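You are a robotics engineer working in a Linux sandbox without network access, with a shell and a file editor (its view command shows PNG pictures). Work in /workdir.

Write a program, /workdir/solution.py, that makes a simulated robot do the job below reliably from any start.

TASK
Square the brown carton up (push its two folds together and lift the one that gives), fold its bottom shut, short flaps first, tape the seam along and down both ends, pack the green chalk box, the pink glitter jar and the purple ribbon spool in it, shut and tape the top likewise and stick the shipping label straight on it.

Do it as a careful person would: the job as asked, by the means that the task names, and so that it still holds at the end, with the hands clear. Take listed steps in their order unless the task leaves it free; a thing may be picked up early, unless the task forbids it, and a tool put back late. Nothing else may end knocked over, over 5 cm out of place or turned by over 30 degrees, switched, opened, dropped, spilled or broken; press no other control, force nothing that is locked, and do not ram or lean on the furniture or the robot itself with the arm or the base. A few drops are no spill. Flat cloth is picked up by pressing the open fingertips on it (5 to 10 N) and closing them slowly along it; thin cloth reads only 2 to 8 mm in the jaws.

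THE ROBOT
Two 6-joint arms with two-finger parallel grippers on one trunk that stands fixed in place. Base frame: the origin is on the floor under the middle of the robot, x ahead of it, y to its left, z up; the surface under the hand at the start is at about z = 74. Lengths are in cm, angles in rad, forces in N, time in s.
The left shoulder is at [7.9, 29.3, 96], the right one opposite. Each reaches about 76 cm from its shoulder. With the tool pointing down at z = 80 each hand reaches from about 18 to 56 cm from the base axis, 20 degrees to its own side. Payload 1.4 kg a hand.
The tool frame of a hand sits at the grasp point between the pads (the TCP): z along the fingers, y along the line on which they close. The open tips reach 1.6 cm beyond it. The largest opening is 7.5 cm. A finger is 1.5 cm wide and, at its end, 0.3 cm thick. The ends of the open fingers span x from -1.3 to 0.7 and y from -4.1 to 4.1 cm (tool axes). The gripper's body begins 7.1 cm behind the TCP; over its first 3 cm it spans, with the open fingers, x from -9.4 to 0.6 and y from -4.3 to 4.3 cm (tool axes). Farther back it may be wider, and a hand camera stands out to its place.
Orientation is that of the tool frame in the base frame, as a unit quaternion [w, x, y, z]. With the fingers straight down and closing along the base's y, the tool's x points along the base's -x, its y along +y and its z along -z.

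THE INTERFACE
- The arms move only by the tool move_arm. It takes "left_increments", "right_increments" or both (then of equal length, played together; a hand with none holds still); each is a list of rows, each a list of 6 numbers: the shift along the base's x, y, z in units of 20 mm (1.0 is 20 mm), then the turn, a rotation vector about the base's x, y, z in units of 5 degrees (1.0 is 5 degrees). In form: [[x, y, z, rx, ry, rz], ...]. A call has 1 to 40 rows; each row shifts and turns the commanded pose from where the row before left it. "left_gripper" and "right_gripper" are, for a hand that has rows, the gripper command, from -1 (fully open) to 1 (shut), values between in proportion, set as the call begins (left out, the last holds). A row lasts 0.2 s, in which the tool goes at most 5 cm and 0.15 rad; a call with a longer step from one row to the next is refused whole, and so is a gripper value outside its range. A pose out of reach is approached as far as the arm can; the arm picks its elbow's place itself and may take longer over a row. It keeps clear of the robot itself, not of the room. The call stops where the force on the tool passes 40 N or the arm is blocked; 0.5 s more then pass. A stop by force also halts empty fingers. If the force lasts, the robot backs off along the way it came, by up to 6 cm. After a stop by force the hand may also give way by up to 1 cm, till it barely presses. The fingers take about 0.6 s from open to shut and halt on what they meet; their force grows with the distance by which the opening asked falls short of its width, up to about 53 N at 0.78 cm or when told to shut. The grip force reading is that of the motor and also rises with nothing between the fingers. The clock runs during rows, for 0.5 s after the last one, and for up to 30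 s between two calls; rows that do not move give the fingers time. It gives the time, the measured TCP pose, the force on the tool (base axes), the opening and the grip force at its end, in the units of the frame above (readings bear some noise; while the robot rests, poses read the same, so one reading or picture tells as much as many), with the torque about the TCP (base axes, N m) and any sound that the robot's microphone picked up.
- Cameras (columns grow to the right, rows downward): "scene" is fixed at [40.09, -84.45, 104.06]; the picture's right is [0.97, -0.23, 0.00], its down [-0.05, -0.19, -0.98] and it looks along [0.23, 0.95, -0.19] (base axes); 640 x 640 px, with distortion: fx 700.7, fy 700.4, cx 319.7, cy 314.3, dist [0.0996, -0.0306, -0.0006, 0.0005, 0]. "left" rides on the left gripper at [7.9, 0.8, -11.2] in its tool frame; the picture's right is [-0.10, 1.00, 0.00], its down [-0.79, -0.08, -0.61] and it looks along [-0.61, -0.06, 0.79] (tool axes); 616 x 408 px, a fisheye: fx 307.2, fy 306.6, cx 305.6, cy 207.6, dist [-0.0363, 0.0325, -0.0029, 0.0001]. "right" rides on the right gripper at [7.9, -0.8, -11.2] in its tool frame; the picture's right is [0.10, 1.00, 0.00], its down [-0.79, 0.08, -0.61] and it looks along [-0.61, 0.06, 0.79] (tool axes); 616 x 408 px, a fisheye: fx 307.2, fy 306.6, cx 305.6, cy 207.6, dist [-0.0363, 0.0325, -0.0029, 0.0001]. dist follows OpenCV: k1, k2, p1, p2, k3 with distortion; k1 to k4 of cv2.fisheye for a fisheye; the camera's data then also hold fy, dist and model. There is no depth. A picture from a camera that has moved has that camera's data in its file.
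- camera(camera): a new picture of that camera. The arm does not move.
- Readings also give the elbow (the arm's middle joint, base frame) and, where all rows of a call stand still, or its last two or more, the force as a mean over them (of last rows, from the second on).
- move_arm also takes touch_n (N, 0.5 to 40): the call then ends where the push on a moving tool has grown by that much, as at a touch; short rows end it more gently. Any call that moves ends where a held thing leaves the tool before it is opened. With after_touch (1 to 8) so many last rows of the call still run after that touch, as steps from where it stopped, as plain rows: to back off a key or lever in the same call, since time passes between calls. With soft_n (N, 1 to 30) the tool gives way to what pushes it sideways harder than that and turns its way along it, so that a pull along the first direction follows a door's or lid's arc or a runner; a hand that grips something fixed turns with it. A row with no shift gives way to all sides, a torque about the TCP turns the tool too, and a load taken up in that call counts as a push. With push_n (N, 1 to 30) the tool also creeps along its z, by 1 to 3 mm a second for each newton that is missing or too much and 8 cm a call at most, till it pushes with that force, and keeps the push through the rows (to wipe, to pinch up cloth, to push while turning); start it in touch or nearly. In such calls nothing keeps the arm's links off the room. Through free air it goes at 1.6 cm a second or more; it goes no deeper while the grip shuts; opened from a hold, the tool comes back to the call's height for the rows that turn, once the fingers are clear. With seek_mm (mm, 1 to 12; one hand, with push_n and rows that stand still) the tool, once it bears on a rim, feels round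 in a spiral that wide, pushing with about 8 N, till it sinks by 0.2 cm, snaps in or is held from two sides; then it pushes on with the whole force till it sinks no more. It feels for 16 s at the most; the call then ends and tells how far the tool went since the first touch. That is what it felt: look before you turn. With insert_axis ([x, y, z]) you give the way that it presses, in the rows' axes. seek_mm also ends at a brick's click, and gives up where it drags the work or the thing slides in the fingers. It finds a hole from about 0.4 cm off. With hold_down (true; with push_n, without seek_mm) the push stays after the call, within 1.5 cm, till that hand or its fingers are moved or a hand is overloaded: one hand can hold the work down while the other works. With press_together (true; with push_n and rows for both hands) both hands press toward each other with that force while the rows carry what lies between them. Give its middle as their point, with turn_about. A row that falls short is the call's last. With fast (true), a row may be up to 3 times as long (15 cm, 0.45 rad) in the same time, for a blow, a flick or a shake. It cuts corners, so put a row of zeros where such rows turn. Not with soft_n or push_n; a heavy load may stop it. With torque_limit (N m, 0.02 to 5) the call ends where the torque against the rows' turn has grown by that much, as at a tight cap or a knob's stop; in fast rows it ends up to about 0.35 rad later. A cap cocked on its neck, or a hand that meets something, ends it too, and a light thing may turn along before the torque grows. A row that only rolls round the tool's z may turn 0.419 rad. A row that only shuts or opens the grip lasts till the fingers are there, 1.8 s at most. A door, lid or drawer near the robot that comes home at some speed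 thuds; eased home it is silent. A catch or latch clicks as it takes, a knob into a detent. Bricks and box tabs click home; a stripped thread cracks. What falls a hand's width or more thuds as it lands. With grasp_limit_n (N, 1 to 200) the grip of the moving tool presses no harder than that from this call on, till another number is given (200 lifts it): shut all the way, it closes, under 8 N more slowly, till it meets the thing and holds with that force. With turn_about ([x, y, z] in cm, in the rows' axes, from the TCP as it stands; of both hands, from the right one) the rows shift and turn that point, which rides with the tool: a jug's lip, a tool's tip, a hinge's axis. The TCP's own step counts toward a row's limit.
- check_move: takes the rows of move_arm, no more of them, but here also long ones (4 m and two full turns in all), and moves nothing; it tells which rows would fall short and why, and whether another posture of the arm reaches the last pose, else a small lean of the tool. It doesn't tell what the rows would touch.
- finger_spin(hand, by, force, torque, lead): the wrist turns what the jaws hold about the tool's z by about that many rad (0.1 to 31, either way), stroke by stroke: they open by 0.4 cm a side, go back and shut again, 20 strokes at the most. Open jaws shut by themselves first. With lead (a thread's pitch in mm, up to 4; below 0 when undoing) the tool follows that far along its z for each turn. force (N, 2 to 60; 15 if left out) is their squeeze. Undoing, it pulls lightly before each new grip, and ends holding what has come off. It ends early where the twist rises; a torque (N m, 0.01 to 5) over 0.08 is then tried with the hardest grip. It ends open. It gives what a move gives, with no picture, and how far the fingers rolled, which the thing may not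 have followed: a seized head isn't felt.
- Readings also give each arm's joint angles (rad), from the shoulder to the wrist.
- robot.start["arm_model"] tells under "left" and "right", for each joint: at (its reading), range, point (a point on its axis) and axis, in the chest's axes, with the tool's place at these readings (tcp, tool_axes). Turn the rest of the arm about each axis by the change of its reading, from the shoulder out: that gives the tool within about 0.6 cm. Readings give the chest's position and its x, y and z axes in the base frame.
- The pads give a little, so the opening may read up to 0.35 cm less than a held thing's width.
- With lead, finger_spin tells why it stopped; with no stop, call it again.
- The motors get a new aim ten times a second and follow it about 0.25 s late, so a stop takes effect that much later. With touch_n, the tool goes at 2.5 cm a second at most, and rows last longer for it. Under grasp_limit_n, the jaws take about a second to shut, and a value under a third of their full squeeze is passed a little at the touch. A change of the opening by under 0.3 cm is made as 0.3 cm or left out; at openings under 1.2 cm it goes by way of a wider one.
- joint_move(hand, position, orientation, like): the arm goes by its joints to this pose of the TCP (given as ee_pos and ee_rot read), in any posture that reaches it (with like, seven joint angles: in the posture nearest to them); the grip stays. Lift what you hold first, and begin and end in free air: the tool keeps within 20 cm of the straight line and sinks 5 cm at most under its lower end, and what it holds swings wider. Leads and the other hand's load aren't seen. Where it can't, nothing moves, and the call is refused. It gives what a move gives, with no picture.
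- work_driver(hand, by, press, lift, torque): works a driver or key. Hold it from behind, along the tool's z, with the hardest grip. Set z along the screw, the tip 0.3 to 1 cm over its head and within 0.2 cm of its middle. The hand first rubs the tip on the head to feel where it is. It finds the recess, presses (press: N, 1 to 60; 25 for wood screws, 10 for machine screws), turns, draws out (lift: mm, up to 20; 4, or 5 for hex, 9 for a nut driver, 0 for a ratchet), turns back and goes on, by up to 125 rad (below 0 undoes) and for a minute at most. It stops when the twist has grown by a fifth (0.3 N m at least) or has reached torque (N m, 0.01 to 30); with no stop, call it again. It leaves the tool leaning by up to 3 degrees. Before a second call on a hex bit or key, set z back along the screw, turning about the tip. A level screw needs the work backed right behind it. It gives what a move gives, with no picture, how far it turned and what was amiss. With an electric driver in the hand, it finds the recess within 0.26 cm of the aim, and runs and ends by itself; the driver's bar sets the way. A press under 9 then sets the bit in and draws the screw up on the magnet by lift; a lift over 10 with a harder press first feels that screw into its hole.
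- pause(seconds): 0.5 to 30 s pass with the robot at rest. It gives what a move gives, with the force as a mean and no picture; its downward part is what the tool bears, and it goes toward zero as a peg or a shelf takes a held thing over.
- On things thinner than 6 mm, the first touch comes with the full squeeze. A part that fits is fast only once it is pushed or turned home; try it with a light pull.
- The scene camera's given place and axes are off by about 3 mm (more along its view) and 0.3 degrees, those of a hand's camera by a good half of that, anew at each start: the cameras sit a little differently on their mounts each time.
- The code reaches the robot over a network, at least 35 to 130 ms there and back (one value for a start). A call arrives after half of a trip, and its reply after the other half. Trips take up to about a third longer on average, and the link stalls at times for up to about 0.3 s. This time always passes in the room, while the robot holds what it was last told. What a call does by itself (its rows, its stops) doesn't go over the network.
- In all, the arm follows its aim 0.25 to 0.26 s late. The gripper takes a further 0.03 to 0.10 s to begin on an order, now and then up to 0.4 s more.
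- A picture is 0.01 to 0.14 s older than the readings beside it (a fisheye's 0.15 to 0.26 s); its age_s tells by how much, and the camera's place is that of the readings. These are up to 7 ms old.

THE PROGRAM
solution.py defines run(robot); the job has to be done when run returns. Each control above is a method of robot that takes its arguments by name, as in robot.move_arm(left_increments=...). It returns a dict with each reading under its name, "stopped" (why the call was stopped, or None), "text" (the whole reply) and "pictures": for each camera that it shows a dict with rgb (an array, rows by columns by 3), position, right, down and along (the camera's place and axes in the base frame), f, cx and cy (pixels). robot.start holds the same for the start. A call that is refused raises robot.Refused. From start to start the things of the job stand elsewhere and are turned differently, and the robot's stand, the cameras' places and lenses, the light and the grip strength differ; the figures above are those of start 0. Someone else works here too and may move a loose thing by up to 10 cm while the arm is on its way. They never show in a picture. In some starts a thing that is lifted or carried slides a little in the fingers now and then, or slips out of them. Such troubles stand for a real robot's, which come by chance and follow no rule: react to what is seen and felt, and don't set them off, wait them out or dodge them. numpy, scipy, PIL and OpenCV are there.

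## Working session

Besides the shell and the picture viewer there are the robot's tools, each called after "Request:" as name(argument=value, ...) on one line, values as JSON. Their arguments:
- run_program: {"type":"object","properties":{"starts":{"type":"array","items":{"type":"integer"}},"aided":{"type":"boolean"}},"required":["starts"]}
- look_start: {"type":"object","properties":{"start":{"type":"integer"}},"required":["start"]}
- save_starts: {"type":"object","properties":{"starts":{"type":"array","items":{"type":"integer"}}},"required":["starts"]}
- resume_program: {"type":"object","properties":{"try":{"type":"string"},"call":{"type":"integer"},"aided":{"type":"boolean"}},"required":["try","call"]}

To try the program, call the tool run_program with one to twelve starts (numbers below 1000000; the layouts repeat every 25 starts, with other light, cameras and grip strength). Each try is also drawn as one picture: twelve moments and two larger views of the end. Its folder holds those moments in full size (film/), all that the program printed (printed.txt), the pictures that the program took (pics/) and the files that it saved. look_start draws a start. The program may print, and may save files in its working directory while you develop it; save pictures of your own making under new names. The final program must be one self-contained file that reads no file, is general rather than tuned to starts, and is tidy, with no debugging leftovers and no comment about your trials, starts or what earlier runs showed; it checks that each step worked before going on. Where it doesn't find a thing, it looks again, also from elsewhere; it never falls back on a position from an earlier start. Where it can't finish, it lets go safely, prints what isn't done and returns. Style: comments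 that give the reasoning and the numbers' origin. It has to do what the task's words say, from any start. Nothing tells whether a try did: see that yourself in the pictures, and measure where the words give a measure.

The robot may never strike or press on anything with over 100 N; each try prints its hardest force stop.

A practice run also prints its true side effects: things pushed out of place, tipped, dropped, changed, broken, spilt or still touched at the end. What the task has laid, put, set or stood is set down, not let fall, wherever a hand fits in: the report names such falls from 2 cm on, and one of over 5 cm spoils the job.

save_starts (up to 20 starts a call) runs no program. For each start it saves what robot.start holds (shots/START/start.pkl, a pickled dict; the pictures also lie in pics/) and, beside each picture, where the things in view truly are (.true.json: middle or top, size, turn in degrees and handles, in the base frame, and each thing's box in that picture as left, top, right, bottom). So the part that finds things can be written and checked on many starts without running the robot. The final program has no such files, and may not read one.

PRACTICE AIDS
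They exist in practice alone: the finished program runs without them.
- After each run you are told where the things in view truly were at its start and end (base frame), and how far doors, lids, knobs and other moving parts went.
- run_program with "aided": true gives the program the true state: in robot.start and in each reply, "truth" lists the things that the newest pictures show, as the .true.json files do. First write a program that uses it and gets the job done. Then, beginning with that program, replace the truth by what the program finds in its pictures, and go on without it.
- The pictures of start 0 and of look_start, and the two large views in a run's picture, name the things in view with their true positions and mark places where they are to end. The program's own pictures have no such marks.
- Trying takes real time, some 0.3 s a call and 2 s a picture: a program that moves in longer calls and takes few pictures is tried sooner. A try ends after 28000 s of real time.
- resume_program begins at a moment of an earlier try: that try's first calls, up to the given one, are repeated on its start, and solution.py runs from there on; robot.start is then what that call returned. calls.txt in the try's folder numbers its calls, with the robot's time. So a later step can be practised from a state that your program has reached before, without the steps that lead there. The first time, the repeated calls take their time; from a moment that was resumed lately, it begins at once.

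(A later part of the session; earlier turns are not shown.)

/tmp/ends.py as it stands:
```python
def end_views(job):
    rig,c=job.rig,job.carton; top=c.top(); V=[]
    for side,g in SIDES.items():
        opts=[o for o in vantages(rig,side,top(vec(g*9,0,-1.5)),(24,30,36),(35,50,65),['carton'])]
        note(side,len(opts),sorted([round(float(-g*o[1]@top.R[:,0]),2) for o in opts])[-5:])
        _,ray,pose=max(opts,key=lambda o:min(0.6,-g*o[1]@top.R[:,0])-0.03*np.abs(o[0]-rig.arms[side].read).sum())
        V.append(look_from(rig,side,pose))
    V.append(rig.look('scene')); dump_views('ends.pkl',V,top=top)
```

Request:
run_program(starts=[274,275,276,277,278,279,280,281,282,283,284,285])

```text
start 274: the program ran to its end; ended at 1763 s after 847 calls; force stops 0; side effects: none; picture: runs/148_start274/film.png
truly, at the start (base frame, cm): brown carton middle [47.8, -32.9, 74.2], turned -116.0 degrees; green chalk box middle [38.0, 1.0, 75.2], turned -18.0 degrees; brown carton inside top [43.8, -31.0, 81.3], turned -116.0 degrees; pink glitter jar middle [53.7, -16.4, 75.8], turned 64.0 degrees; purple ribbon spool middle [35.6, 16.8, 75.4], turned -109.0 degrees; shipping label middle [50.0, 10.8, 81.5], turned -99.0 degrees; brown carton left bottom flap middle [41.7, -26.7, 74.8], turned to 0.0 degrees (shut 90.0, open 0.0); brown carton front bottom flap middle [40.0, -29.2, 74.2], turned to 0.0 degrees (shut 90.0, open 0.0); brown carton back bottom flap middle [34.0, -41.8, 75.1], turned to 0.0 degrees (shut 90.0, open 0.0); brown carton left wall middle [49.1, -30.2, 74.8], turned to 2.0 degrees (shut 90.0, open 0.0); brown carton right bottom flap middle [33.1, -44.7, 74.4], turned to -0.0 degrees (shut 90.0, open 0.0); brown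 carton back wall middle [41.8, -45.6, 75.1], turned to 178.0 degrees (shut 90.0, open 0.0); brown carton right wall middle [40.5, -48.3, 74.4], turned to 2.0 degrees (shut 90.0, open 0.0); brown carton left top flap middle [56.6, -33.8, 74.8], turned to 0.0 degrees (shut 90.0, open 0.0); brown carton front top flap middle [55.6, -36.7, 74.2], turned to 0.0 degrees (shut 90.0, open 0.0); brown carton back top flap middle [49.6, -49.3, 75.1], turned to 0.0 degrees (shut 90.0, open 0.0)
truly, at the end (base frame, cm): brown carton middle [55.7, -9.9, 79.2], turned -49.0 degrees; shipping label middle [47.8, -16.4, 84.6], turned -141.0 degrees; brown carton back wall middle [44.9, -19.4, 79.2], turned to 90.7 degrees (shut 90.0, open 0.0); brown carton back top flap middle [47.6, -17.1, 84.3], turned to 90.1 degrees (shut 90.0, open 0.0); brown carton right top flap middle [54.6, -19.7, 83.9], turned to 89.8 degrees (shut 90.0, open 0.0)
truly, parts that move: brown carton left bottom flap turns from 90 (shut) to 0 (open) degrees: 0 at the start, -0.4 to 148 on the way, 89.7 at the end; brown carton front bottom flap turns from 90 (shut) to 0 (open) degrees: 0 at the start, -1.7 to 90.3 on the way, 90 at the end; brown carton back bottom flap turns from 90 (shut) to 0 (open) degrees: 0 at the start, -26.1 to 90.3 on the way, 90 at the end; brown carton left wall turns from 90 (shut) to 0 (open) degrees: 2 at the start, 2 to 134.5 on the way, 89.3 at the end; brown carton right bottom flap turns from 90 (shut) to 0 (open) degrees: -0 at the start, -0 to 149.4 on the way, 89.7 at the end; brown carton back wall turns from 90 (shut) to 0 (open) degrees: 178 at the start, 45.5 to 178 on the way, 90.7 at the end; brown carton right wall turns from 90 (shut) to 0 (open) degrees: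 2 at the start, 2 to 134.5 on the way, 89.3 at the end; brown carton left top flap turns from 90 (shut) to 0 (open) degrees: 0 at the start, 0 to 147.3 on the way, 89.8 at the end
Could not tape its top: stopped in row 20 (right hand): the held thing left the tool; the commanded pose is now the measured one
Could not tape its top: the gun is out of reach
Could not tape its top: the gun is out of reach
The carton is packed, taped and labelled.

start 275: the program ran to its end; ended at 1394 s after 672 calls; force stops 0; side effects: none; picture: runs/148_start275/film.png
truly, at the start (base frame, cm): green chalk box middle [38.4, 12.1, 75.2], turned -21.0 degrees; brown carton inside top [55.8, -5.4, 81.3], turned -179.0 degrees; pink glitter jar middle [42.3, 25.2, 75.8], turned -174.0 degrees; purple ribbon spool middle [49.7, 12.1, 75.4], turned 71.0 degrees; shipping label middle [58.8, 17.5, 81.5], turned -90.0 degrees; brown carton right wall middle [38.9, -10.3, 74.4], turned to 2.0 degrees (shut 90.0, open 0.0); brown carton back wall middle [41.9, -10.2, 75.1], turned to 178.0 degrees (shut 90.0, open 0.0); brown carton right bottom flap middle [38.7, -2.0, 74.4], turned to -0.0 degrees (shut 90.0, open 0.0); brown carton back bottom flap middle [41.7, -1.6, 75.1], turned to 0.0 degrees (shut 90.0, open 0.0); brown carton right top flap middle [39.1, -18.5, 74.4], turned to -0.0 degrees (shut 90.0, open 0.0); brown carton back top flap middle [42.1, -18.8, 75.1], turned to 0.0 degrees (shut 90.0, open 0.0); label feeder middle [62.1, 17.5, 77.7], turned -90.0 degrees; brown carton front bottom flap middle [55.7, -1.2, 74.2], turned to 0.0 degrees (shut 90.0, open 0.0); brown carton front top flap middle [56.1, -18.5, 74.2], turned to 0.0 degrees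 (shut 90.0, open 0.0); brown carton left wall middle [58.9, -9.8, 74.8], turned to 2.0 degrees (shut 90.0, open 0.0); brown carton left bottom flap middle [58.7, -1.5, 74.8], turned to 0.0 degrees (shut 90.0, open 0.0)
truly, at the end (base frame, cm): brown carton middle [54.4, -13.0, 79.2], turned -44.0 degrees; shipping label middle [47.1, -20.8, 84.5], turned -135.0 degrees; blue tape gun middle [51.5, -50.1, 76.9], turned 10.0 degrees; brown carton back wall middle [44.8, -23.7, 79.2], turned to 92.0 degrees (shut 90.0, open 0.0); brown carton back top flap middle [47.3, -21.1, 84.3], turned to 90.1 degrees (shut 90.0, open 0.0); brown carton right top flap middle [54.3, -23.0, 83.9], turned to 89.9 degrees (shut 90.0, open 0.0)
truly, parts that move: brown carton right wall turns from 90 (shut) to 0 (open) degrees: 2 at the start, 2 to 135 on the way, 88 at the end; brown carton back wall turns from 90 (shut) to 0 (open) degrees: 178 at the start, 45 to 178 on the way, 92 at the end; brown carton right bottom flap turns from 90 (shut) to 0 (open) degrees: -0 at the start, -0.2 to 147.9 on the way, 89.7 at the end; brown carton back bottom flap turns from 90 (shut) to 0 (open) degrees: 0 at the start, -12.4 to 90.3 on the way, 90 at the end; brown carton right top flap turns from 90 (shut) to 0 (open) degrees: -0 at the start, -0.1 to 142.8 on the way, 89.9 at the end; brown carton back top flap turns from 90 (shut) to 0 (open) degrees: 0 at the start, -1.5 to 90.3 on the way, 90.1 at the end; brown carton front bottom flap turns from 90 (shut) to 0 (open) degrees: 0 at the start, -1.5 to 90.3 on the way, 90 at the end; brown carton front top flap turns from 90 (shut) to 0 (open) degrees: 0 at the start, -0.1 to 90.3 on the way, 90.2 at the end
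Could not square the carton: row 3 (row 3: the arm would meet the other arm; short by 0.6 cm and 0.0 rad)
The carton is packed, taped and labelled.

start 276: the program ran to its end; ended at 1383 s after 716 calls; force stops 0; side effects: none; picture: runs/148_start276/film.png
truly, at the start (base frame, cm): brown carton middle [47.9, -21.1, 74.2], turned 11.0 degrees; green chalk box middle [39.3, -4.0, 75.2], turned 11.0 degrees; brown carton inside top [48.8, -25.5, 81.3], turned 11.0 degrees; pink glitter jar middle [45.7, 5.6, 75.8], turned -141.0 degrees; purple ribbon spool middle [58.4, 2.0, 75.4], turned 102.0 degrees; shipping label middle [65.2, 20.3, 81.5], turned -55.0 degrees; brown carton left wall middle [45.0, -21.7, 74.8], turned to 2.0 degrees (shut 90.0, open 0.0); brown carton left top flap middle [43.4, -13.6, 74.8], turned to 0.0 degrees (shut 90.0, open 0.0); brown carton left bottom flap middle [46.5, -29.8, 74.8], turned to 0.0 degrees (shut 90.0, open 0.0); brown carton front top flap middle [46.3, -12.6, 74.2], turned to 0.0 degrees (shut 90.0, open 0.0); brown carton front bottom flap middle [49.6, -29.6, 74.2], turned to 0.0 degrees (shut 90.0, open 0.0); brown carton back wall middle [61.7, -18.5, 75.1], turned to 178.0 degrees (shut 90.0, open 0.0); brown carton back top flap middle [60.1, -10.0, 75.1], turned to 0.0 degrees (shut 90.0, open 0.0); brown carton back bottom flap middle [63.3, -27.0, 75.1], turned to 0.0 degrees (shut 90.0, open 0.0); blue tape gun middle [57.7, -40.3, 76.9], turned 12.0 degrees; brown carton right top flap middle [63.1, -9.8, 74.4], turned to -0.0 degrees (shut 90.0, open 0.0)
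truly, at the end (base frame, cm): brown carton middle [55.7, -9.4, 79.2], turned -43.0 degrees; shipping label middle [48.4, -17.0, 84.5], turned -135.0 degrees; blue tape gun middle [56.7, -40.5, 76.9], turned 12.0 degrees; brown carton back wall middle [45.9, -19.9, 79.2], turned to 90.5 degrees (shut 90.0, open 0.0); brown carton back top flap middle [48.3, -17.4, 84.3], turned to 90.2 degrees (shut 90.0, open 0.0)
truly, parts that move: brown carton left wall turns from 90 (shut) to 0 (open) degrees: 2 at the start, 2 to 135 on the way, 89.5 at the end; brown carton left top flap turns from 90 (shut) to 0 (open) degrees: 0 at the start, 0 to 145.3 on the way, 89.9 at the end; brown carton left bottom flap turns from 90 (shut) to 0 (open) degrees: 0 at the start, 0 to 145.8 on the way, 89.7 at the end; brown carton front top flap turns from 90 (shut) to 0 (open) degrees: 0 at the start, 0 to 90.3 on the way, 90.2 at the end; brown carton front bottom flap turns from 90 (shut) to 0 (open) degrees: 0 at the start, -1.7 to 90.3 on the way, 90 at the end; brown carton back wall turns from 90 (shut) to 0 (open) degrees: 178 at the start, 45 to 178 on the way, 90.5 at the end; brown carton back top flap turns from 90 (shut) to 0 (open) degrees: 0 at the start, -1.9 to 90.3 on the way, 90.2 at the end; brown carton back bottom flap turns from 90 (shut) to 0 (open) degrees: 0 at the start, -12.9 to 90.3 on the way, 90 at the end
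The carton is packed, taped and labelled.

start 277: the program ran to its end; ended at 1318 s after 642 calls; force stops 0; side effects: none; picture: runs/148_start277/film.png
truly, at the start (base frame, cm): brown carton middle [49.3, -11.9, 74.2], turned -75.0 degrees; green chalk box middle [66.6, 2.2, 75.2], turned -16.0 degrees; brown carton inside top [45.0, -13.0, 81.3], turned -75.0 degrees; pink glitter jar middle [49.8, 10.0, 75.8], turned 68.0 degrees; purple ribbon spool middle [52.7, 22.7, 75.4], turned -170.0 degrees; shipping label middle [67.0, 14.9, 81.5], turned -87.0 degrees; brown carton left bottom flap middle [40.6, -11.1, 74.8], turned to 0.0 degrees (shut 90.0, open 0.0); brown carton front bottom flap middle [41.0, -14.1, 74.2], turned to 0.0 degrees (shut 90.0, open 0.0); brown carton left wall middle [48.5, -8.9, 74.8], turned to 2.0 degrees (shut 90.0, open 0.0); brown carton back bottom flap middle [44.7, -27.6, 75.1], turned to 0.0 degrees (shut 90.0, open 0.0); brown carton right bottom flap middle [45.9, -30.4, 74.4], turned to -0.0 degrees (shut 90.0, open 0.0); brown carton back wall middle [53.0, -25.3, 75.1], turned to 178.0 degrees (shut 90.0, open 0.0); brown carton left top flap middle [56.5, -6.8, 74.8], turned to 0.0 degrees (shut 90.0, open 0.0); brown carton front top flap middle [57.7, -9.6, 74.2], turned to 0.0 degrees (shut 90.0, open 0.0); brown carton right wall middle [53.8, -28.3, 74.4], turned to 2.0 degrees (shut 90.0, open 0.0)
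truly, at the end (base frame, cm): brown carton middle [56.1, -10.4, 79.2], turned -45.0 degrees; shipping label middle [48.9, -18.2, 84.5], turned -136.0 degrees; brown carton back wall middle [46.2, -20.7, 79.2], turned to 91.6 degrees (shut 90.0, open 0.0); brown carton back top flap middle [48.7, -18.2, 84.3], turned to 90.1 degrees (shut 90.0, open 0.0)
truly, parts that move: brown carton left bottom flap turns from 90 (shut) to 0 (open) degrees: 0 at the start, 0 to 146.5 on the way, 89.7 at the end; brown carton front bottom flap turns from 90 (shut) to 0 (open) degrees: 0 at the start, -1.5 to 90.3 on the way, 90 at the end; brown carton left wall turns from 90 (shut) to 0 (open) degrees: 2 at the start, 2 to 135 on the way, 88.4 at the end; brown carton back bottom flap turns from 90 (shut) to 0 (open) degrees: 0 at the start, -12.4 to 90.3 on the way, 90 at the end; brown carton right bottom flap turns from 90 (shut) to 0 (open) degrees: -0 at the start, -0 to 144.7 on the way, 89.7 at the end; brown carton back wall turns from 90 (shut) to 0 (open) degrees: 178 at the start, 45 to 178 on the way, 91.6 at the end; brown carton left top flap turns from 90 (shut) to 0 (open) degrees: 0 at the start, 0 to 145.5 on the way, 89.9 at the end; brown carton front top flap turns from 90 (shut) to 0 (open) degrees: 0 at the start, 0 to 90.3 on the way, 90.2 at the end
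The carton is packed, taped and labelled.

start 278: the program ran to its end; ended at 1369 s after 667 calls; force stops 0; side effects: none; picture: runs/148_start278/film.png
truly, at the start (base frame, cm): brown carton middle [41.6, -13.3, 74.2], turned -56.0 degrees; green chalk box middle [45.4, 30.8, 75.2], turned 19.0 degrees; brown carton inside top [37.9, -15.9, 81.3], turned -56.0 degrees; pink glitter jar middle [52.0, 6.7, 75.8], turned -33.0 degrees; purple ribbon spool middle [39.3, 5.1, 75.4], turned -56.0 degrees; shipping label middle [60.6, 17.9, 81.5], turned -83.0 degrees; brown carton left bottom flap middle [33.1, -15.5, 74.8], turned to 0.0 degrees (shut 90.0, open 0.0); brown carton front bottom flap middle [34.5, -18.2, 74.2], turned to 0.0 degrees (shut 90.0, open 0.0); brown carton left wall middle [39.9, -10.9, 74.8], turned to 2.0 degrees (shut 90.0, open 0.0); brown carton back bottom flap middle [42.4, -29.8, 75.1], turned to 0.0 degrees (shut 90.0, open 0.0); brown carton back wall middle [49.5, -24.9, 75.1], turned to 178.0 degrees (shut 90.0, open 0.0); brown carton left top flap middle [46.7, -6.2, 74.8], turned to 0.0 degrees (shut 90.0, open 0.0); brown carton front top flap middle [48.7, -8.5, 74.2], turned to 0.0 degrees (shut 90.0, open 0.0); brown carton right bottom flap middle [44.4, -32.0, 74.4], turned to -0.0 degrees (shut 90.0, open 0.0); brown carton right wall middle [51.2, -27.4, 74.4], turned to 2.0 degrees (shut 90.0, open 0.0); brown carton back top flap middle [56.6, -20.0, 75.1], turned to 0.0 degrees (shut 90.0, open 0.0)
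truly, at the end (base frame, cm): brown carton middle [55.0, -8.0, 79.2], turned -43.0 degrees; shipping label middle [47.8, -15.2, 84.5], turned -134.0 degrees; blue tape gun middle [54.2, -50.4, 76.9], turned 30.0 degrees; brown carton back wall middle [45.3, -18.6, 79.2], turned to 90.9 degrees (shut 90.0, open 0.0); brown carton back top flap middle [47.7, -16.0, 84.3], turned to 90.1 degrees (shut 90.0, open 0.0)
truly, parts that move: brown carton left bottom flap turns from 90 (shut) to 0 (open) degrees: 0 at the start, 0 to 145 on the way, 89.7 at the end; brown carton front bottom flap turns from 90 (shut) to 0 (open) degrees: 0 at the start, -1.2 to 90.3 on the way, 90.1 at the end; brown carton left wall turns from 90 (shut) to 0 (open) degrees: 2 at the start, 2 to 135 on the way, 89.1 at the end; brown carton back bottom flap turns from 90 (shut) to 0 (open) degrees: 0 at the start, -13.6 to 90.3 on the way, 90 at the end; brown carton back wall turns from 90 (shut) to 0 (open) degrees: 178 at the start, 45 to 178 on the way, 90.9 at the end; brown carton left top flap turns from 90 (shut) to 0 (open) degrees: 0 at the start, 0 to 146.2 on the way, 89.8 at the end; brown carton front top flap turns from 90 (shut) to 0 (open) degrees: 0 at the start, 0 to 90.1 on the way, 90 at the end; brown carton right bottom flap turns from 90 (shut) to 0 (open) degrees: -0 at the start, -0 to 148.3 on the way, 89.7 at the end
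The carton is packed, taped and labelled.

start 279: the program ran to its end; ended at 1356 s after 679 calls; force stops 0; side effects: none; picture: runs/148_start279/film.png
truly, at the start (base frame, cm): brown carton middle [44.4, -12.4, 74.2], turned -110.0 degrees; green chalk box middle [51.5, 4.0, 75.2], turned -89.0 degrees; brown carton inside top [40.2, -10.9, 81.3], turned -110.0 degrees; pink glitter jar middle [28.8, 22.2, 75.8], turned 65.0 degrees; purple ribbon spool middle [59.9, 6.8, 75.4], turned -165.0 degrees; shipping label middle [53.8, 17.5, 81.5], turned -90.0 degrees; brown carton back bottom flap middle [31.5, -22.7, 75.1], turned to 0.0 degrees (shut 90.0, open 0.0); brown carton front bottom flap middle [36.2, -9.5, 74.2], turned to 0.0 degrees (shut 90.0, open 0.0); brown carton left bottom flap middle [37.6, -6.8, 74.8], turned to 0.0 degrees (shut 90.0, open 0.0); brown carton right bottom flap middle [30.9, -25.7, 74.4], turned to -0.0 degrees (shut 90.0, open 0.0); brown carton back wall middle [39.6, -25.6, 75.1], turned to 178.0 degrees (shut 90.0, open 0.0); brown carton left wall middle [45.4, -9.6, 74.8], turned to 2.0 degrees (shut 90.0, open 0.0); label feeder middle [57.1, 17.5, 77.7], turned -90.0 degrees; brown carton back top flap middle [47.8, -28.5, 75.1], turned to 0.0 degrees (shut 90.0, open 0.0); brown carton left top flap middle [53.1, -12.4, 74.8], turned to 0.0 degrees (shut 90.0, open 0.0); brown carton front top flap middle [52.5, -15.3, 74.2], turned to 0.0 degrees (shut 90.0, open 0.0)
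truly, at the end (base frame, cm): brown carton middle [55.5, -10.5, 79.2], turned -50.0 degrees; shipping label middle [47.3, -17.4, 84.5], turned -140.0 degrees; blue tape gun middle [47.3, -50.3, 76.9], turned 10.0 degrees; brown carton back wall middle [44.7, -20.0, 79.2], turned to 90.9 degrees (shut 90.0, open 0.0); brown carton back top flap middle [47.4, -17.7, 84.3], turned to 90.1 degrees (shut 90.0, open 0.0)
truly, parts that move: brown carton back bottom flap turns from 90 (shut) to 0 (open) degrees: 0 at the start, -14.8 to 90.3 on the way, 90 at the end; brown carton front bottom flap turns from 90 (shut) to 0 (open) degrees: 0 at the start, -2.8 to 90.3 on the way, 90 at the end; brown carton left bottom flap turns from 90 (shut) to 0 (open) degrees: 0 at the start, 0 to 147.2 on the way, 89.7 at the end; brown carton right bottom flap turns from 90 (shut) to 0 (open) degrees: -0 at the start, -0 to 143.5 on the way, 89.7 at the end; brown carton back wall turns from 90 (shut) to 0 (open) degrees: 178 at the start, 45 to 178 on the way, 90.9 at the end; brown carton left wall turns from 90 (shut) to 0 (open) degrees: 2 at the start, 2 to 135 on the way, 89.1 at the end; brown carton back top flap turns from 90 (shut) to 0 (open) degrees: 0 at the start, -1.2 to 90.4 on the way, 90.1 at the end; brown carton left top flap turns from 90 (shut) to 0 (open) degrees: 0 at the start, 0 to 146.8 on the way, 89.8 at the end
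Could not tape its bottom: stopped in row 6 (right hand): the held thing left the tool; the commanded pose is now the measured one
The carton is packed, taped and labelled.

start 280: the program ran to its end; ended at 1406 s after 721 calls; force stops 0; side effects: none; picture: runs/148_start280/film.png
truly, at the start (base frame, cm): brown carton middle [47.5, -24.0, 74.2], turned -59.0 degrees; green chalk box middle [44.2, 6.1, 75.2], turned -108.0 degrees; brown carton inside top [43.7, -26.3, 81.3], turned -59.0 degrees; pink glitter jar middle [60.5, 11.6, 75.8], turned -144.0 degrees; purple ribbon spool middle [59.3, -3.6, 75.4], turned -135.0 degrees; shipping label middle [70.4, 0.3, 81.5], turned -68.0 degrees; brown carton left bottom flap middle [38.9, -25.7, 74.8], turned to 0.0 degrees (shut 90.0, open 0.0); brown carton front bottom flap middle [40.1, -28.4, 74.2], turned to 0.0 degrees (shut 90.0, open 0.0); brown carton left wall middle [46.0, -21.4, 74.8], turned to 2.0 degrees (shut 90.0, open 0.0); brown carton left top flap middle [53.0, -17.2, 74.8], turned to 0.0 degrees (shut 90.0, open 0.0); brown carton front top flap middle [54.9, -19.6, 74.2], turned to 0.0 degrees (shut 90.0, open 0.0); brown carton back bottom flap middle [47.3, -40.4, 75.1], turned to 0.0 degrees (shut 90.0, open 0.0); brown carton back wall middle [54.7, -36.0, 75.1], turned to 178.0 degrees (shut 90.0, open 0.0); brown carton right bottom flap middle [49.2, -42.8, 74.4], turned to -0.0 degrees (shut 90.0, open 0.0); brown carton right wall middle [56.3, -38.6, 74.4], turned to 2.0 degrees (shut 90.0, open 0.0); brown carton back top flap middle [62.1, -31.6, 75.1], turned to 0.0 degrees (shut 90.0, open 0.0)
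truly, at the end (base frame, cm): brown carton middle [56.3, -12.0, 79.2], turned -44.0 degrees; shipping label middle [49.2, -19.7, 84.5], turned -136.0 degrees; blue tape gun middle [59.1, -59.2, 76.9], turned 23.0 degrees; brown carton back wall middle [46.8, -22.7, 79.2], turned to 92.8 degrees (shut 90.0, open 0.0); brown carton back top flap middle [49.3, -20.2, 84.3], turned to 90.1 degrees (shut 90.0, open 0.0); brown carton right top flap middle [56.2, -22.1, 83.9], turned to 89.9 degrees (shut 90.0, open 0.0)
truly, parts that move: brown carton left bottom flap turns from 90 (shut) to 0 (open) degrees: 0 at the start, 0 to 146.3 on the way, 89.7 at the end; brown carton front bottom flap turns from 90 (shut) to 0 (open) degrees: 0 at the start, -1.2 to 90.4 on the way, 90 at the end; brown carton left wall turns from 90 (shut) to 0 (open) degrees: 2 at the start, 2 to 135 on the way, 87.2 at the end; brown carton left top flap turns from 90 (shut) to 0 (open) degrees: 0 at the start, 0 to 144.8 on the way, 89.9 at the end; brown carton front top flap turns from 90 (shut) to 0 (open) degrees: 0 at the start, 0 to 90.3 on the way, 90.2 at the end; brown carton back bottom flap turns from 90 (shut) to 0 (open) degrees: 0 at the start, -18.8 to 90.4 on the way, 90 at the end; brown carton back wall turns from 90 (shut) to 0 (open) degrees: 178 at the start, 45 to 178 on the way, 92.8 at the end; brown carton right bottom flap turns from 90 (shut) to 0 (open) degrees: -0 at the start, -0 to 152.4 on the way, 89.7 at the end
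The carton is packed, taped and labelled.

start 281: the program ran to its end; ended at 1341 s after 684 calls; force stops 0; side effects: none; picture: runs/148_start281/film.png
truly, at the start (base frame, cm): brown carton middle [46.2, -15.0, 74.2], turned -60.0 degrees; green chalk box middle [31.3, 0.6, 75.2], turned -85.0 degrees; brown carton inside top [42.4, -17.3, 81.3], turned -60.0 degrees; pink glitter jar middle [44.8, 2.6, 75.8], turned -121.0 degrees; purple ribbon spool middle [38.6, 14.2, 75.4], turned -69.0 degrees; shipping label middle [48.5, 21.2, 81.5], turned -107.0 degrees; brown carton left bottom flap middle [37.6, -16.6, 74.8], turned to 0.0 degrees (shut 90.0, open 0.0); brown carton front bottom flap middle [38.8, -19.4, 74.2], turned to 0.0 degrees (shut 90.0, open 0.0); brown carton left wall middle [44.7, -12.4, 74.8], turned to 2.0 degrees (shut 90.0, open 0.0); brown carton back bottom flap middle [45.9, -31.4, 75.1], turned to 0.0 degrees (shut 90.0, open 0.0); brown carton left top flap middle [51.8, -8.2, 74.8], turned to 0.0 degrees (shut 90.0, open 0.0); brown carton right bottom flap middle [47.8, -33.8, 74.4], turned to -0.0 degrees (shut 90.0, open 0.0); brown carton back wall middle [53.3, -27.1, 75.1], turned to 178.0 degrees (shut 90.0, open 0.0); brown carton front top flap middle [53.7, -10.6, 74.2], turned to 0.0 degrees (shut 90.0, open 0.0); label feeder middle [51.7, 20.2, 77.7], turned -107.0 degrees; brown carton right wall middle [54.9, -29.7, 74.4], turned to 2.0 degrees (shut 90.0, open 0.0)
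truly, at the end (base frame, cm): brown carton middle [54.8, -9.7, 79.2], turned -44.0 degrees; shipping label middle [47.6, -17.0, 84.5], turned -135.0 degrees; blue tape gun middle [49.5, -50.7, 76.9], turned 25.0 degrees; brown carton back wall middle [45.2, -20.4, 79.2], turned to 92.4 degrees (shut 90.0, open 0.0); brown carton back top flap middle [47.7, -17.8, 84.3], turned to 90.1 degrees (shut 90.0, open 0.0)
truly, parts that move: brown carton left bottom flap turns from 90 (shut) to 0 (open) degrees: 0 at the start, 0 to 146.8 on the way, 89.7 at the end; brown carton front bottom flap turns from 90 (shut) to 0 (open) degrees: 0 at the start, -1.5 to 90.3 on the way, 90 at the end; brown carton left wall turns from 90 (shut) to 0 (open) degrees: 2 at the start, 2 to 135 on the way, 87.6 at the end; brown carton back bottom flap turns from 90 (shut) to 0 (open) degrees: 0 at the start, -12.1 to 90.3 on the way, 90 at the end; brown carton left top flap turns from 90 (shut) to 0 (open) degrees: 0 at the start, 0 to 146.4 on the way, 89.9 at the end; brown carton right bottom flap turns from 90 (shut) to 0 (open) degrees: -0 at the start, -0 to 148.9 on the way, 89.7 at the end; brown carton back wall turns from 90 (shut) to 0 (open) degrees: 178 at the start, 45 to 178 on the way, 92.4 at the end; brown carton front top flap turns from 90 (shut) to 0 (open) degrees: 0 at the start, 0 to 90.3 on the way, 90.2 at the end
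The carton is packed, taped and labelled.

start 282: the program ran to its end; ended at 1365 s after 667 calls; force stops 0; side effects: none; picture: runs/148_start282/film.png
truly, at the start (base frame, cm): brown carton middle [48.0, -12.6, 74.2], turned -67.0 degrees; green chalk box middle [42.2, 16.0, 75.2], turned 45.0 degrees; brown carton inside top [43.9, -14.3, 81.3], turned -67.0 degrees; pink glitter jar middle [42.6, 3.4, 75.8], turned 72.0 degrees; purple ribbon spool middle [55.1, 34.9, 75.4], turned -176.0 degrees; shipping label middle [62.6, 18.6, 81.5], turned -54.0 degrees; brown carton left bottom flap middle [39.3, -13.0, 74.8], turned to 0.0 degrees (shut 90.0, open 0.0); brown carton front bottom flap middle [40.1, -15.9, 74.2], turned to 0.0 degrees (shut 90.0, open 0.0); brown carton back bottom flap middle [45.4, -28.9, 75.1], turned to 0.0 degrees (shut 90.0, open 0.0); brown carton left wall middle [46.9, -9.8, 74.8], turned to 2.0 degrees (shut 90.0, open 0.0); brown carton right bottom flap middle [47.0, -31.5, 74.4], turned to -0.0 degrees (shut 90.0, open 0.0); brown carton back wall middle [53.4, -25.5, 75.1], turned to 178.0 degrees (shut 90.0, open 0.0); brown carton right wall middle [54.6, -28.3, 74.4], turned to 2.0 degrees (shut 90.0, open 0.0); brown carton left top flap middle [54.5, -6.7, 74.8], turned to 0.0 degrees (shut 90.0, open 0.0); brown carton front top flap middle [56.0, -9.3, 74.2], turned to 0.0 degrees (shut 90.0, open 0.0); brown carton back top flap middle [61.4, -22.2, 75.1], turned to 0.0 degrees (shut 90.0, open 0.0)
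truly, at the end (base frame, cm): brown carton middle [55.2, -9.5, 79.2], turned -42.0 degrees; shipping label middle [48.0, -17.3, 84.5], turned -132.0 degrees; brown carton back wall middle [45.7, -20.3, 79.2], turned to 90.8 degrees (shut 90.0, open 0.0); brown carton back top flap middle [48.1, -17.6, 84.3], turned to 90.2 degrees (shut 90.0, open 0.0)
truly, parts that move: brown carton left bottom flap turns from 90 (shut) to 0 (open) degrees: 0 at the start, 0 to 145.4 on the way, 89.7 at the end; brown carton front bottom flap turns from 90 (shut) to 0 (open) degrees: 0 at the start, -1.8 to 90.3 on the way, 90 at the end; brown carton back bottom flap turns from 90 (shut) to 0 (open) degrees: 0 at the start, -12.4 to 90.3 on the way, 90 at the end; brown carton left wall turns from 90 (shut) to 0 (open) degrees: 2 at the start, 2 to 135 on the way, 89.2 at the end; brown carton right bottom flap turns from 90 (shut) to 0 (open) degrees: -0 at the start, -0.1 to 143.4 on the way, 89.7 at the end; brown carton back wall turns from 90 (shut) to 0 (open) degrees: 178 at the start, 45 to 178 on the way, 90.8 at the end; brown carton right wall turns from 90 (shut) to 0 (open) degrees: 2 at the start, 2 to 135 on the way, 89.2 at the end; brown carton left top flap turns from 90 (shut) to 0 (open) degrees: 0 at the start, 0 to 146 on the way, 89.9 at the end
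The carton is packed, taped and labelled.

start 283: the program ran to its end; ended at 1412 s after 699 calls; force stops 0; side effects: none; picture: runs/148_start283/film.png
truly, at the start (base frame, cm): brown carton middle [47.0, -15.0, 74.2], turned -90.0 degrees; green chalk box middle [43.2, 24.5, 75.2], turned 86.0 degrees; brown carton inside top [42.5, -15.0, 81.3], turned -90.0 degrees; pink glitter jar middle [36.2, 15.4, 75.8], turned -156.0 degrees; purple ribbon spool middle [64.9, 1.5, 75.4], turned -24.0 degrees; shipping label middle [58.8, 12.5, 81.5], turned -90.0 degrees; brown carton left bottom flap middle [38.8, -12.0, 74.8], turned to 0.0 degrees (shut 90.0, open 0.0); brown carton front bottom flap middle [38.4, -15.0, 74.2], turned to 0.0 degrees (shut 90.0, open 0.0); brown carton back bottom flap middle [38.4, -29.0, 75.1], turned to 0.0 degrees (shut 90.0, open 0.0); brown carton right bottom flap middle [38.8, -32.0, 74.4], turned to -0.0 degrees (shut 90.0, open 0.0); brown carton left wall middle [47.0, -12.0, 74.8], turned to 2.0 degrees (shut 90.0, open 0.0); brown carton back wall middle [47.0, -29.0, 75.1], turned to 178.0 degrees (shut 90.0, open 0.0); brown carton right wall middle [47.0, -32.0, 74.4], turned to 2.0 degrees (shut 90.0, open 0.0); label feeder middle [62.1, 12.5, 77.7], turned -90.0 degrees; brown carton left top flap middle [55.2, -12.0, 74.8], turned to 0.0 degrees (shut 90.0, open 0.0); brown carton front top flap middle [55.6, -15.0, 74.2], turned to 0.0 degrees (shut 90.0, open 0.0)
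truly, at the end (base frame, cm): brown carton middle [53.8, -9.0, 79.2], turned -44.0 degrees; shipping label middle [47.1, -16.2, 84.5], turned -133.0 degrees; blue tape gun middle [51.4, -55.1, 76.9], turned 10.0 degrees; brown carton back wall middle [44.1, -19.6, 79.2], turned to 91.5 degrees (shut 90.0, open 0.0); brown carton back top flap middle [46.6, -17.1, 84.3], turned to 90.2 degrees (shut 90.0, open 0.0)
truly, parts that move: brown carton left bottom flap turns from 90 (shut) to 0 (open) degrees: 0 at the start, 0 to 147 on the way, 89.7 at the end; brown carton front bottom flap turns from 90 (shut) to 0 (open) degrees: 0 at the start, -1.5 to 90.3 on the way, 90 at the end; brown carton back bottom flap turns from 90 (shut) to 0 (open) degrees: 0 at the start, -18.6 to 90.3 on the way, 90 at the end; brown carton right bottom flap turns from 90 (shut) to 0 (open) degrees: -0 at the start, -0 to 145.3 on the way, 89.7 at the end; brown carton left wall turns from 90 (shut) to 0 (open) degrees: 2 at the start, 2 to 135 on the way, 88.5 at the end; brown carton back wall turns from 90 (shut) to 0 (open) degrees: 178 at the start, 45 to 178 on the way, 91.5 at the end; brown carton right wall turns from 90 (shut) to 0 (open) degrees: 2 at the start, 2 to 135 on the way, 88.5 at the end; brown carton left top flap turns from 90 (shut) to 0 (open) degrees: 0 at the start, 0 to 146.1 on the way, 89.9 at the end
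The carton is packed, taped and labelled.

start 284: the program ran to its end; ended at 1264 s after 638 calls; force stops 0; side effects: none; picture: runs/148_start284/film.png
truly, at the start (base frame, cm): brown carton middle [50.5, -19.1, 74.2], turned -76.0 degrees; green chalk box middle [48.4, -1.4, 75.2], turned -62.0 degrees; brown carton inside top [46.2, -20.2, 81.3], turned -76.0 degrees; pink glitter jar middle [51.3, 19.7, 75.8], turned 153.0 degrees; purple ribbon spool middle [51.3, 10.7, 75.4], turned 125.0 degrees; shipping label middle [69.1, 12.0, 81.5], turned -67.0 degrees; brown carton left bottom flap middle [41.8, -18.2, 74.8], turned to 0.0 degrees (shut 90.0, open 0.0); brown carton front bottom flap middle [42.1, -21.2, 74.2], turned to 0.0 degrees (shut 90.0, open 0.0); brown carton back bottom flap middle [45.6, -34.8, 75.1], turned to 0.0 degrees (shut 90.0, open 0.0); brown carton left wall middle [49.8, -16.2, 74.8], turned to 2.0 degrees (shut 90.0, open 0.0); brown carton right bottom flap middle [46.7, -37.6, 74.4], turned to -0.0 degrees (shut 90.0, open 0.0); brown carton back wall middle [53.9, -32.7, 75.1], turned to 178.0 degrees (shut 90.0, open 0.0); brown carton right wall middle [54.7, -35.6, 74.4], turned to 2.0 degrees (shut 90.0, open 0.0); brown carton left top flap middle [57.8, -14.2, 74.8], turned to 0.0 degrees (shut 90.0, open 0.0); brown carton front top flap middle [58.9, -17.0, 74.2], turned to 0.0 degrees (shut 90.0, open 0.0); brown carton back top flap middle [62.3, -30.5, 75.1], turned to 0.0 degrees (shut 90.0, open 0.0)
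truly, at the end (base frame, cm): brown carton middle [55.3, -9.7, 79.2], turned -44.0 degrees; shipping label middle [47.7, -17.6, 84.5], turned -135.0 degrees; brown carton back wall middle [45.4, -20.1, 79.2], turned to 90.3 degrees (shut 90.0, open 0.0); brown carton back top flap middle [47.9, -17.6, 84.3], turned to 90.2 degrees (shut 90.0, open 0.0)
truly, parts that move: brown carton left bottom flap turns from 90 (shut) to 0 (open) degrees: 0 at the start, 0 to 144.8 on the way, 89.7 at the end; brown carton front bottom flap turns from 90 (shut) to 0 (open) degrees: 0 at the start, -1.5 to 90.3 on the way, 90 at the end; brown carton back bottom flap turns from 90 (shut) to 0 (open) degrees: 0 at the start, -11.7 to 90.3 on the way, 90 at the end; brown carton left wall turns from 90 (shut) to 0 (open) degrees: 2 at the start, 2 to 135 on the way, 89.7 at the end; brown carton right bottom flap turns from 90 (shut) to 0 (open) degrees: -0 at the start, -0 to 141.6 on the way, 89.7 at the end; brown carton back wall turns from 90 (shut) to 0 (open) degrees: 178 at the start, 45 to 178 on the way, 90.3 at the end; brown carton right wall turns from 90 (shut) to 0 (open) degrees: 2 at the start, 2 to 135 on the way, 89.7 at the end; brown carton left top flap turns from 90 (shut) to 0 (open) degrees: 0 at the start, 0 to 145 on the way, 89.9 at the end
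The carton is packed, taped and labelled.

start 285: the program ran to its end; ended at 1255 s after 606 calls; force stops 0; side effects: none; picture: runs/148_start285/film.png
truly, at the start (base frame, cm): brown carton middle [49.2, -19.2, 74.2], turned -106.0 degrees; green chalk box middle [48.7, 8.8, 75.2], turned -13.0 degrees; brown carton inside top [44.9, -18.0, 81.3], turned -106.0 degrees; pink glitter jar middle [35.9, 12.8, 75.8], turned 70.0 degrees; purple ribbon spool middle [43.0, 20.8, 75.4], turned 109.0 degrees; shipping label middle [61.8, 13.7, 81.5], turned -65.0 degrees; brown carton left bottom flap middle [42.1, -14.0, 74.8], turned to 0.0 degrees (shut 90.0, open 0.0); brown carton front bottom flap middle [40.9, -16.8, 74.2], turned to 0.0 degrees (shut 90.0, open 0.0); brown carton back bottom flap middle [37.1, -30.3, 75.1], turned to 0.0 degrees (shut 90.0, open 0.0); brown carton left wall middle [50.1, -16.3, 74.8], turned to 2.0 degrees (shut 90.0, open 0.0); brown carton right bottom flap middle [36.6, -33.3, 74.4], turned to -0.0 degrees (shut 90.0, open 0.0); brown carton back wall middle [45.4, -32.6, 75.1], turned to 178.0 degrees (shut 90.0, open 0.0); brown carton left top flap middle [58.0, -18.6, 74.8], turned to 0.0 degrees (shut 90.0, open 0.0); brown carton front top flap middle [57.5, -21.6, 74.2], turned to 0.0 degrees (shut 90.0, open 0.0); brown carton back top flap middle [53.7, -35.0, 75.1], turned to 0.0 degrees (shut 90.0, open 0.0)
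truly, at the end (base frame, cm): brown carton middle [52.2, -8.9, 79.2], turned -48.0 degrees; shipping label middle [44.8, -15.9, 84.5], turned -138.0 degrees; blue tape gun middle [51.0, -57.7, 76.9], turned 24.0 degrees; brown carton back wall middle [41.9, -18.9, 79.2], turned to 92.0 degrees (shut 90.0, open 0.0); brown carton back top flap middle [44.5, -16.5, 84.3], turned to 90.1 degrees (shut 90.0, open 0.0); brown carton right top flap middle [51.4, -18.8, 83.9], turned to 89.9 degrees (shut 90.0, open 0.0); brown carton right wall middle [53.9, -21.4, 79.2], turned to 88.0 degrees (shut 90.0, open 0.0)
truly, parts that move: brown carton left bottom flap turns from 90 (shut) to 0 (open) degrees: 0 at the start, 0 to 146.4 on the way, 89.7 at the end; brown carton front bottom flap turns from 90 (shut) to 0 (open) degrees: 0 at the start, -1.6 to 90.3 on the way, 90 at the end; brown carton back bottom flap turns from 90 (shut) to 0 (open) degrees: 0 at the start, -13.4 to 90.3 on the way, 90 at the end; brown carton left wall turns from 90 (shut) to 0 (open) degrees: 2 at the start, 2 to 135 on the way, 88 at the end; brown carton right bottom flap turns from 90 (shut) to 0 (open) degrees: -0 at the start, -0 to 149.6 on the way, 89.7 at the end; brown carton back wall turns from 90 (shut) to 0 (open) degrees: 178 at the start, 45 to 178 on the way, 92 at the end; brown carton left top flap turns from 90 (shut) to 0 (open) degrees: 0 at the start, 0 to 146.5 on the way, 89.9 at the end; brown carton front top flap turns from 90 (shut) to 0 (open) degrees: 0 at the start, 0 to 90.3 on the way, 90.2 at the end
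The carton is packed, taped and labelled.
```

```bash
cd /workdir && cmp solution.py final_148.py && echo same && rm -f view/a.png; python3 tools/ends.py 148 274:47.8,-16.4,-49 275:47.1,-20.8,-44 276:48.4,-17.0,-43 277:48.9,-18.2,-45 278:47.8,-15.2,-43 279:47.3,-17.4,-50 280:49.2,-19.7,-44 281:47.6,-17.0,-44 282:48.0,-17.3,-42 283:47.1,-16.2,-44 284:47.7,-17.6,-44 285:44.8,-15.9,-48; ls -la view/a.png; cat tools/ends.py
```

```text
same
-rw-r--r-- 1 agent agent 1320578 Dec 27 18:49 view/a.png
# usage: ends.py RUN start:x,y,yaw ... : best head-on views of both end walls AFTER the top is taped, and the top
exec(open('/workdir/tools/dev.py').read())
def load(f):
    pic=json.load(open(f)); pic['rgb']=cv2.imread(f[:-4]+'png')[...,::-1].copy(); return View(pic)
rows=[]; S=166
for a in sys.argv[2:]:
    s,rest=a.split(':'); x,y,yaw=map(float,rest.split(','))
    top=flat(x,y,yaw+180,84.5); top=top@Pose((0,-3.6,0))
    fs=sorted(glob.glob(f'/workdir/runs/{sys.argv[1]}_start{s}/pics/*.json'))[-40:]
    N=[int(os.path.basename(f).split('_')[0]) for f in fs]
    k=max(i for i in range(1,len(N)) if N[i]-N[i-1]>33)   # the long gap is the taping
    V=[load(f) for f in fs[k:]]
    L=top@Pose((10.35,0,0),np.column_stack([Y,Z,X])); R=top@Pose((-10.35,0,0),np.column_stack([-Y,Z,-X]))
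    ims=[]
    for F in (R,L):
        def score(v):
            im=ortho(v,F,(-5,5),(-9,-1),s=3,step=0).astype(float); card=((im[...,0]>1.2*im[...,2]+4)&(im[...,0]>35)).mean()
            p=F(vec(0,-5,0)); return min(card,0.8)*(unit(v.pose.p-p)@F.R[:,2])/np.linalg.norm(v.pose.p-p)**0.5*((p-v.pose.p)@v.pose.R[:,2]>0)
        ims.append(gamma(ortho(max(V,key=score),F,(-10,10),(-15,5),s=S/20,step=0)[:S,:S],0.8))
    def score(v):
        im=ortho(v,top,(-4,4),(1.5,5.5),s=3,step=0).astype(float); p=top.p
        return (im.min(2)>120).mean()*unit(v.pose.p-p)[2]*((p-v.pose.p)@v.pose.R[:,2]>0)+0.02*V.index(v)*((im.min(2)>120).mean()>0.3)
    ims.append(gamma(ortho(max(V,key=score),top,(-13,13),(-13,13),s=S/26,step=0)[:S,:S],0.8))
    cv2.putText(ims[0],s,(3,15),0,0.6,(255,255,0),2); rows+=[cv2.resize(i,(S,S)) for i in ims]
save(grid(rows,9))
```

View /workdir/view/a.png

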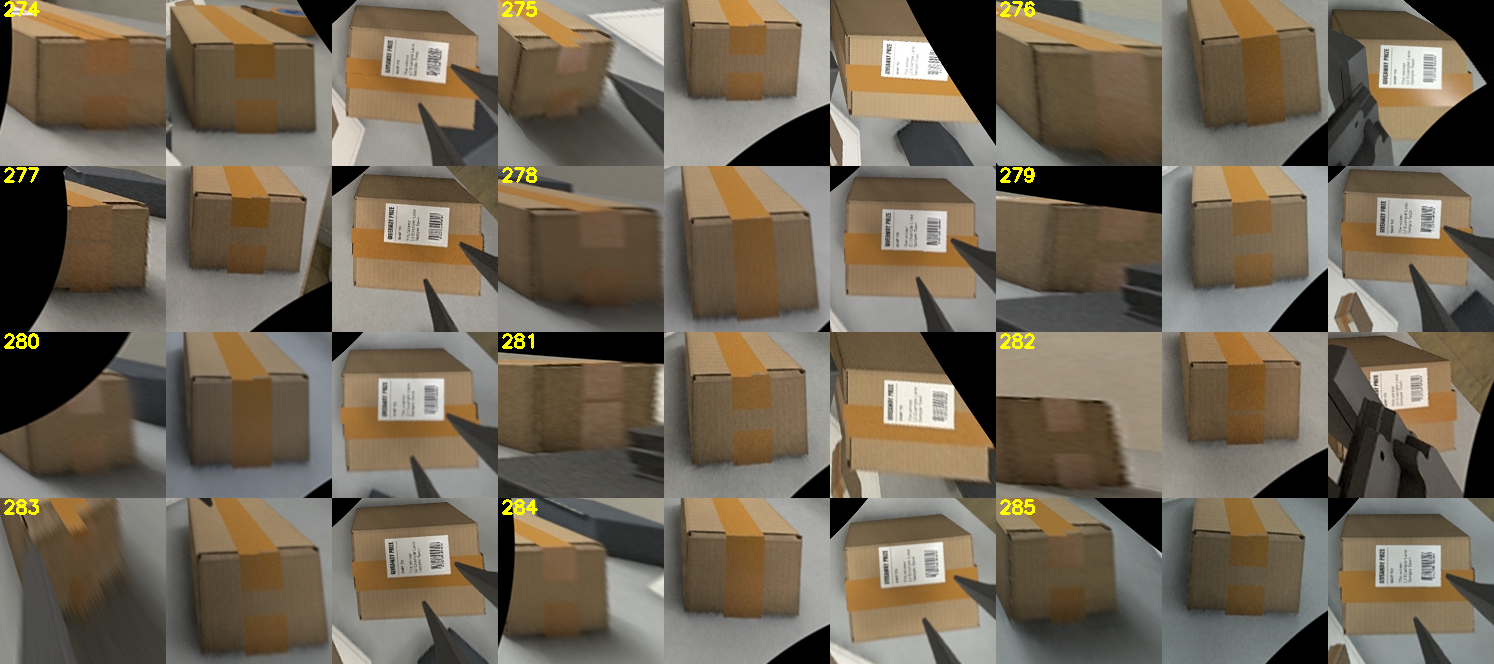

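```bash
cd /workdir && ls runs/148_start283 runs/148_start283/film && cat runs/148_start274/printed.txt && echo ---- && cat runs/148_start283/printed.txt && cat tools/tails.py | head -40
```

```text
runs/148_start283:
calls.txt
film
film.png
pics
printed.txt
solution.py

runs/148_start283/film:
00_0s.png
01_73s.png
02_206s.png
03_424s.png
04_638s.png
05_761s.png
06_865s.png
07_988s.png
08_1074s.png
09_1178s.png
10_1315s.png
11_1412s.png
Could not tape its top: stopped in row 20 (right hand): the held thing left the tool; the commanded pose is now the measured one
Could not tape its top: the gun is out of reach
Could not tape its top: the gun is out of reach
The carton is packed, taped and labelled.
----
The carton is packed, taped and labelled.
# usage: tails.py RUN start:x,y,yaw ... : head-on views of both end walls, from the last pictures
exec(open('/workdir/tools/dev.py').read())
def load(f):
    pic=json.load(open(f)); pic['rgb']=cv2.imread(f[:-4]+'png')[...,::-1].copy(); return View(pic)
rows=[]
for a in sys.argv[2:]:
    s,rest=a.split(':'); x,y,yaw=map(float,rest.split(','))
    top=flat(x,y,yaw+180,84.5); top=top@Pose((0,-3.6,0))
    fs=sorted(glob.glob(f'/workdir/runs/{sys.argv[1]}_start{s}/pics/*.json'))
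    V=[load(f) for f in fs[-14:]]
    L=top@Pose((10.35,0,0),np.column_stack([Y,Z,X])); R=top@Pose((-10.35,0,0),np.column_stack([-Y,Z,-X]))
    def inside(v,p):
        px=v.project(p)[0]; return (p-v.pose.p)@v.pose.R[:,2]>0 and 40<px[0]<v.rgb.shape[1]-40 and 10<px[1]<(250 if v.fisheye else 600)
    ims=[]
    for F in (R,L):
        p=F(vec(0,-5,0)); c=[v for v in V if inside(v,p)] or V
        v=max(c,key=lambda v:unit(v.pose.p-p)@F.R[:,2])
        ims.append(gamma(ortho(v,F,(-10,10),(-15,5),s=12.5,step=0)[:250,:250],0.8))
    cv2.putText(ims[0],s,(3,15),0,0.6,(255,255,0),2); rows+=ims
save(grid(rows,6))
```

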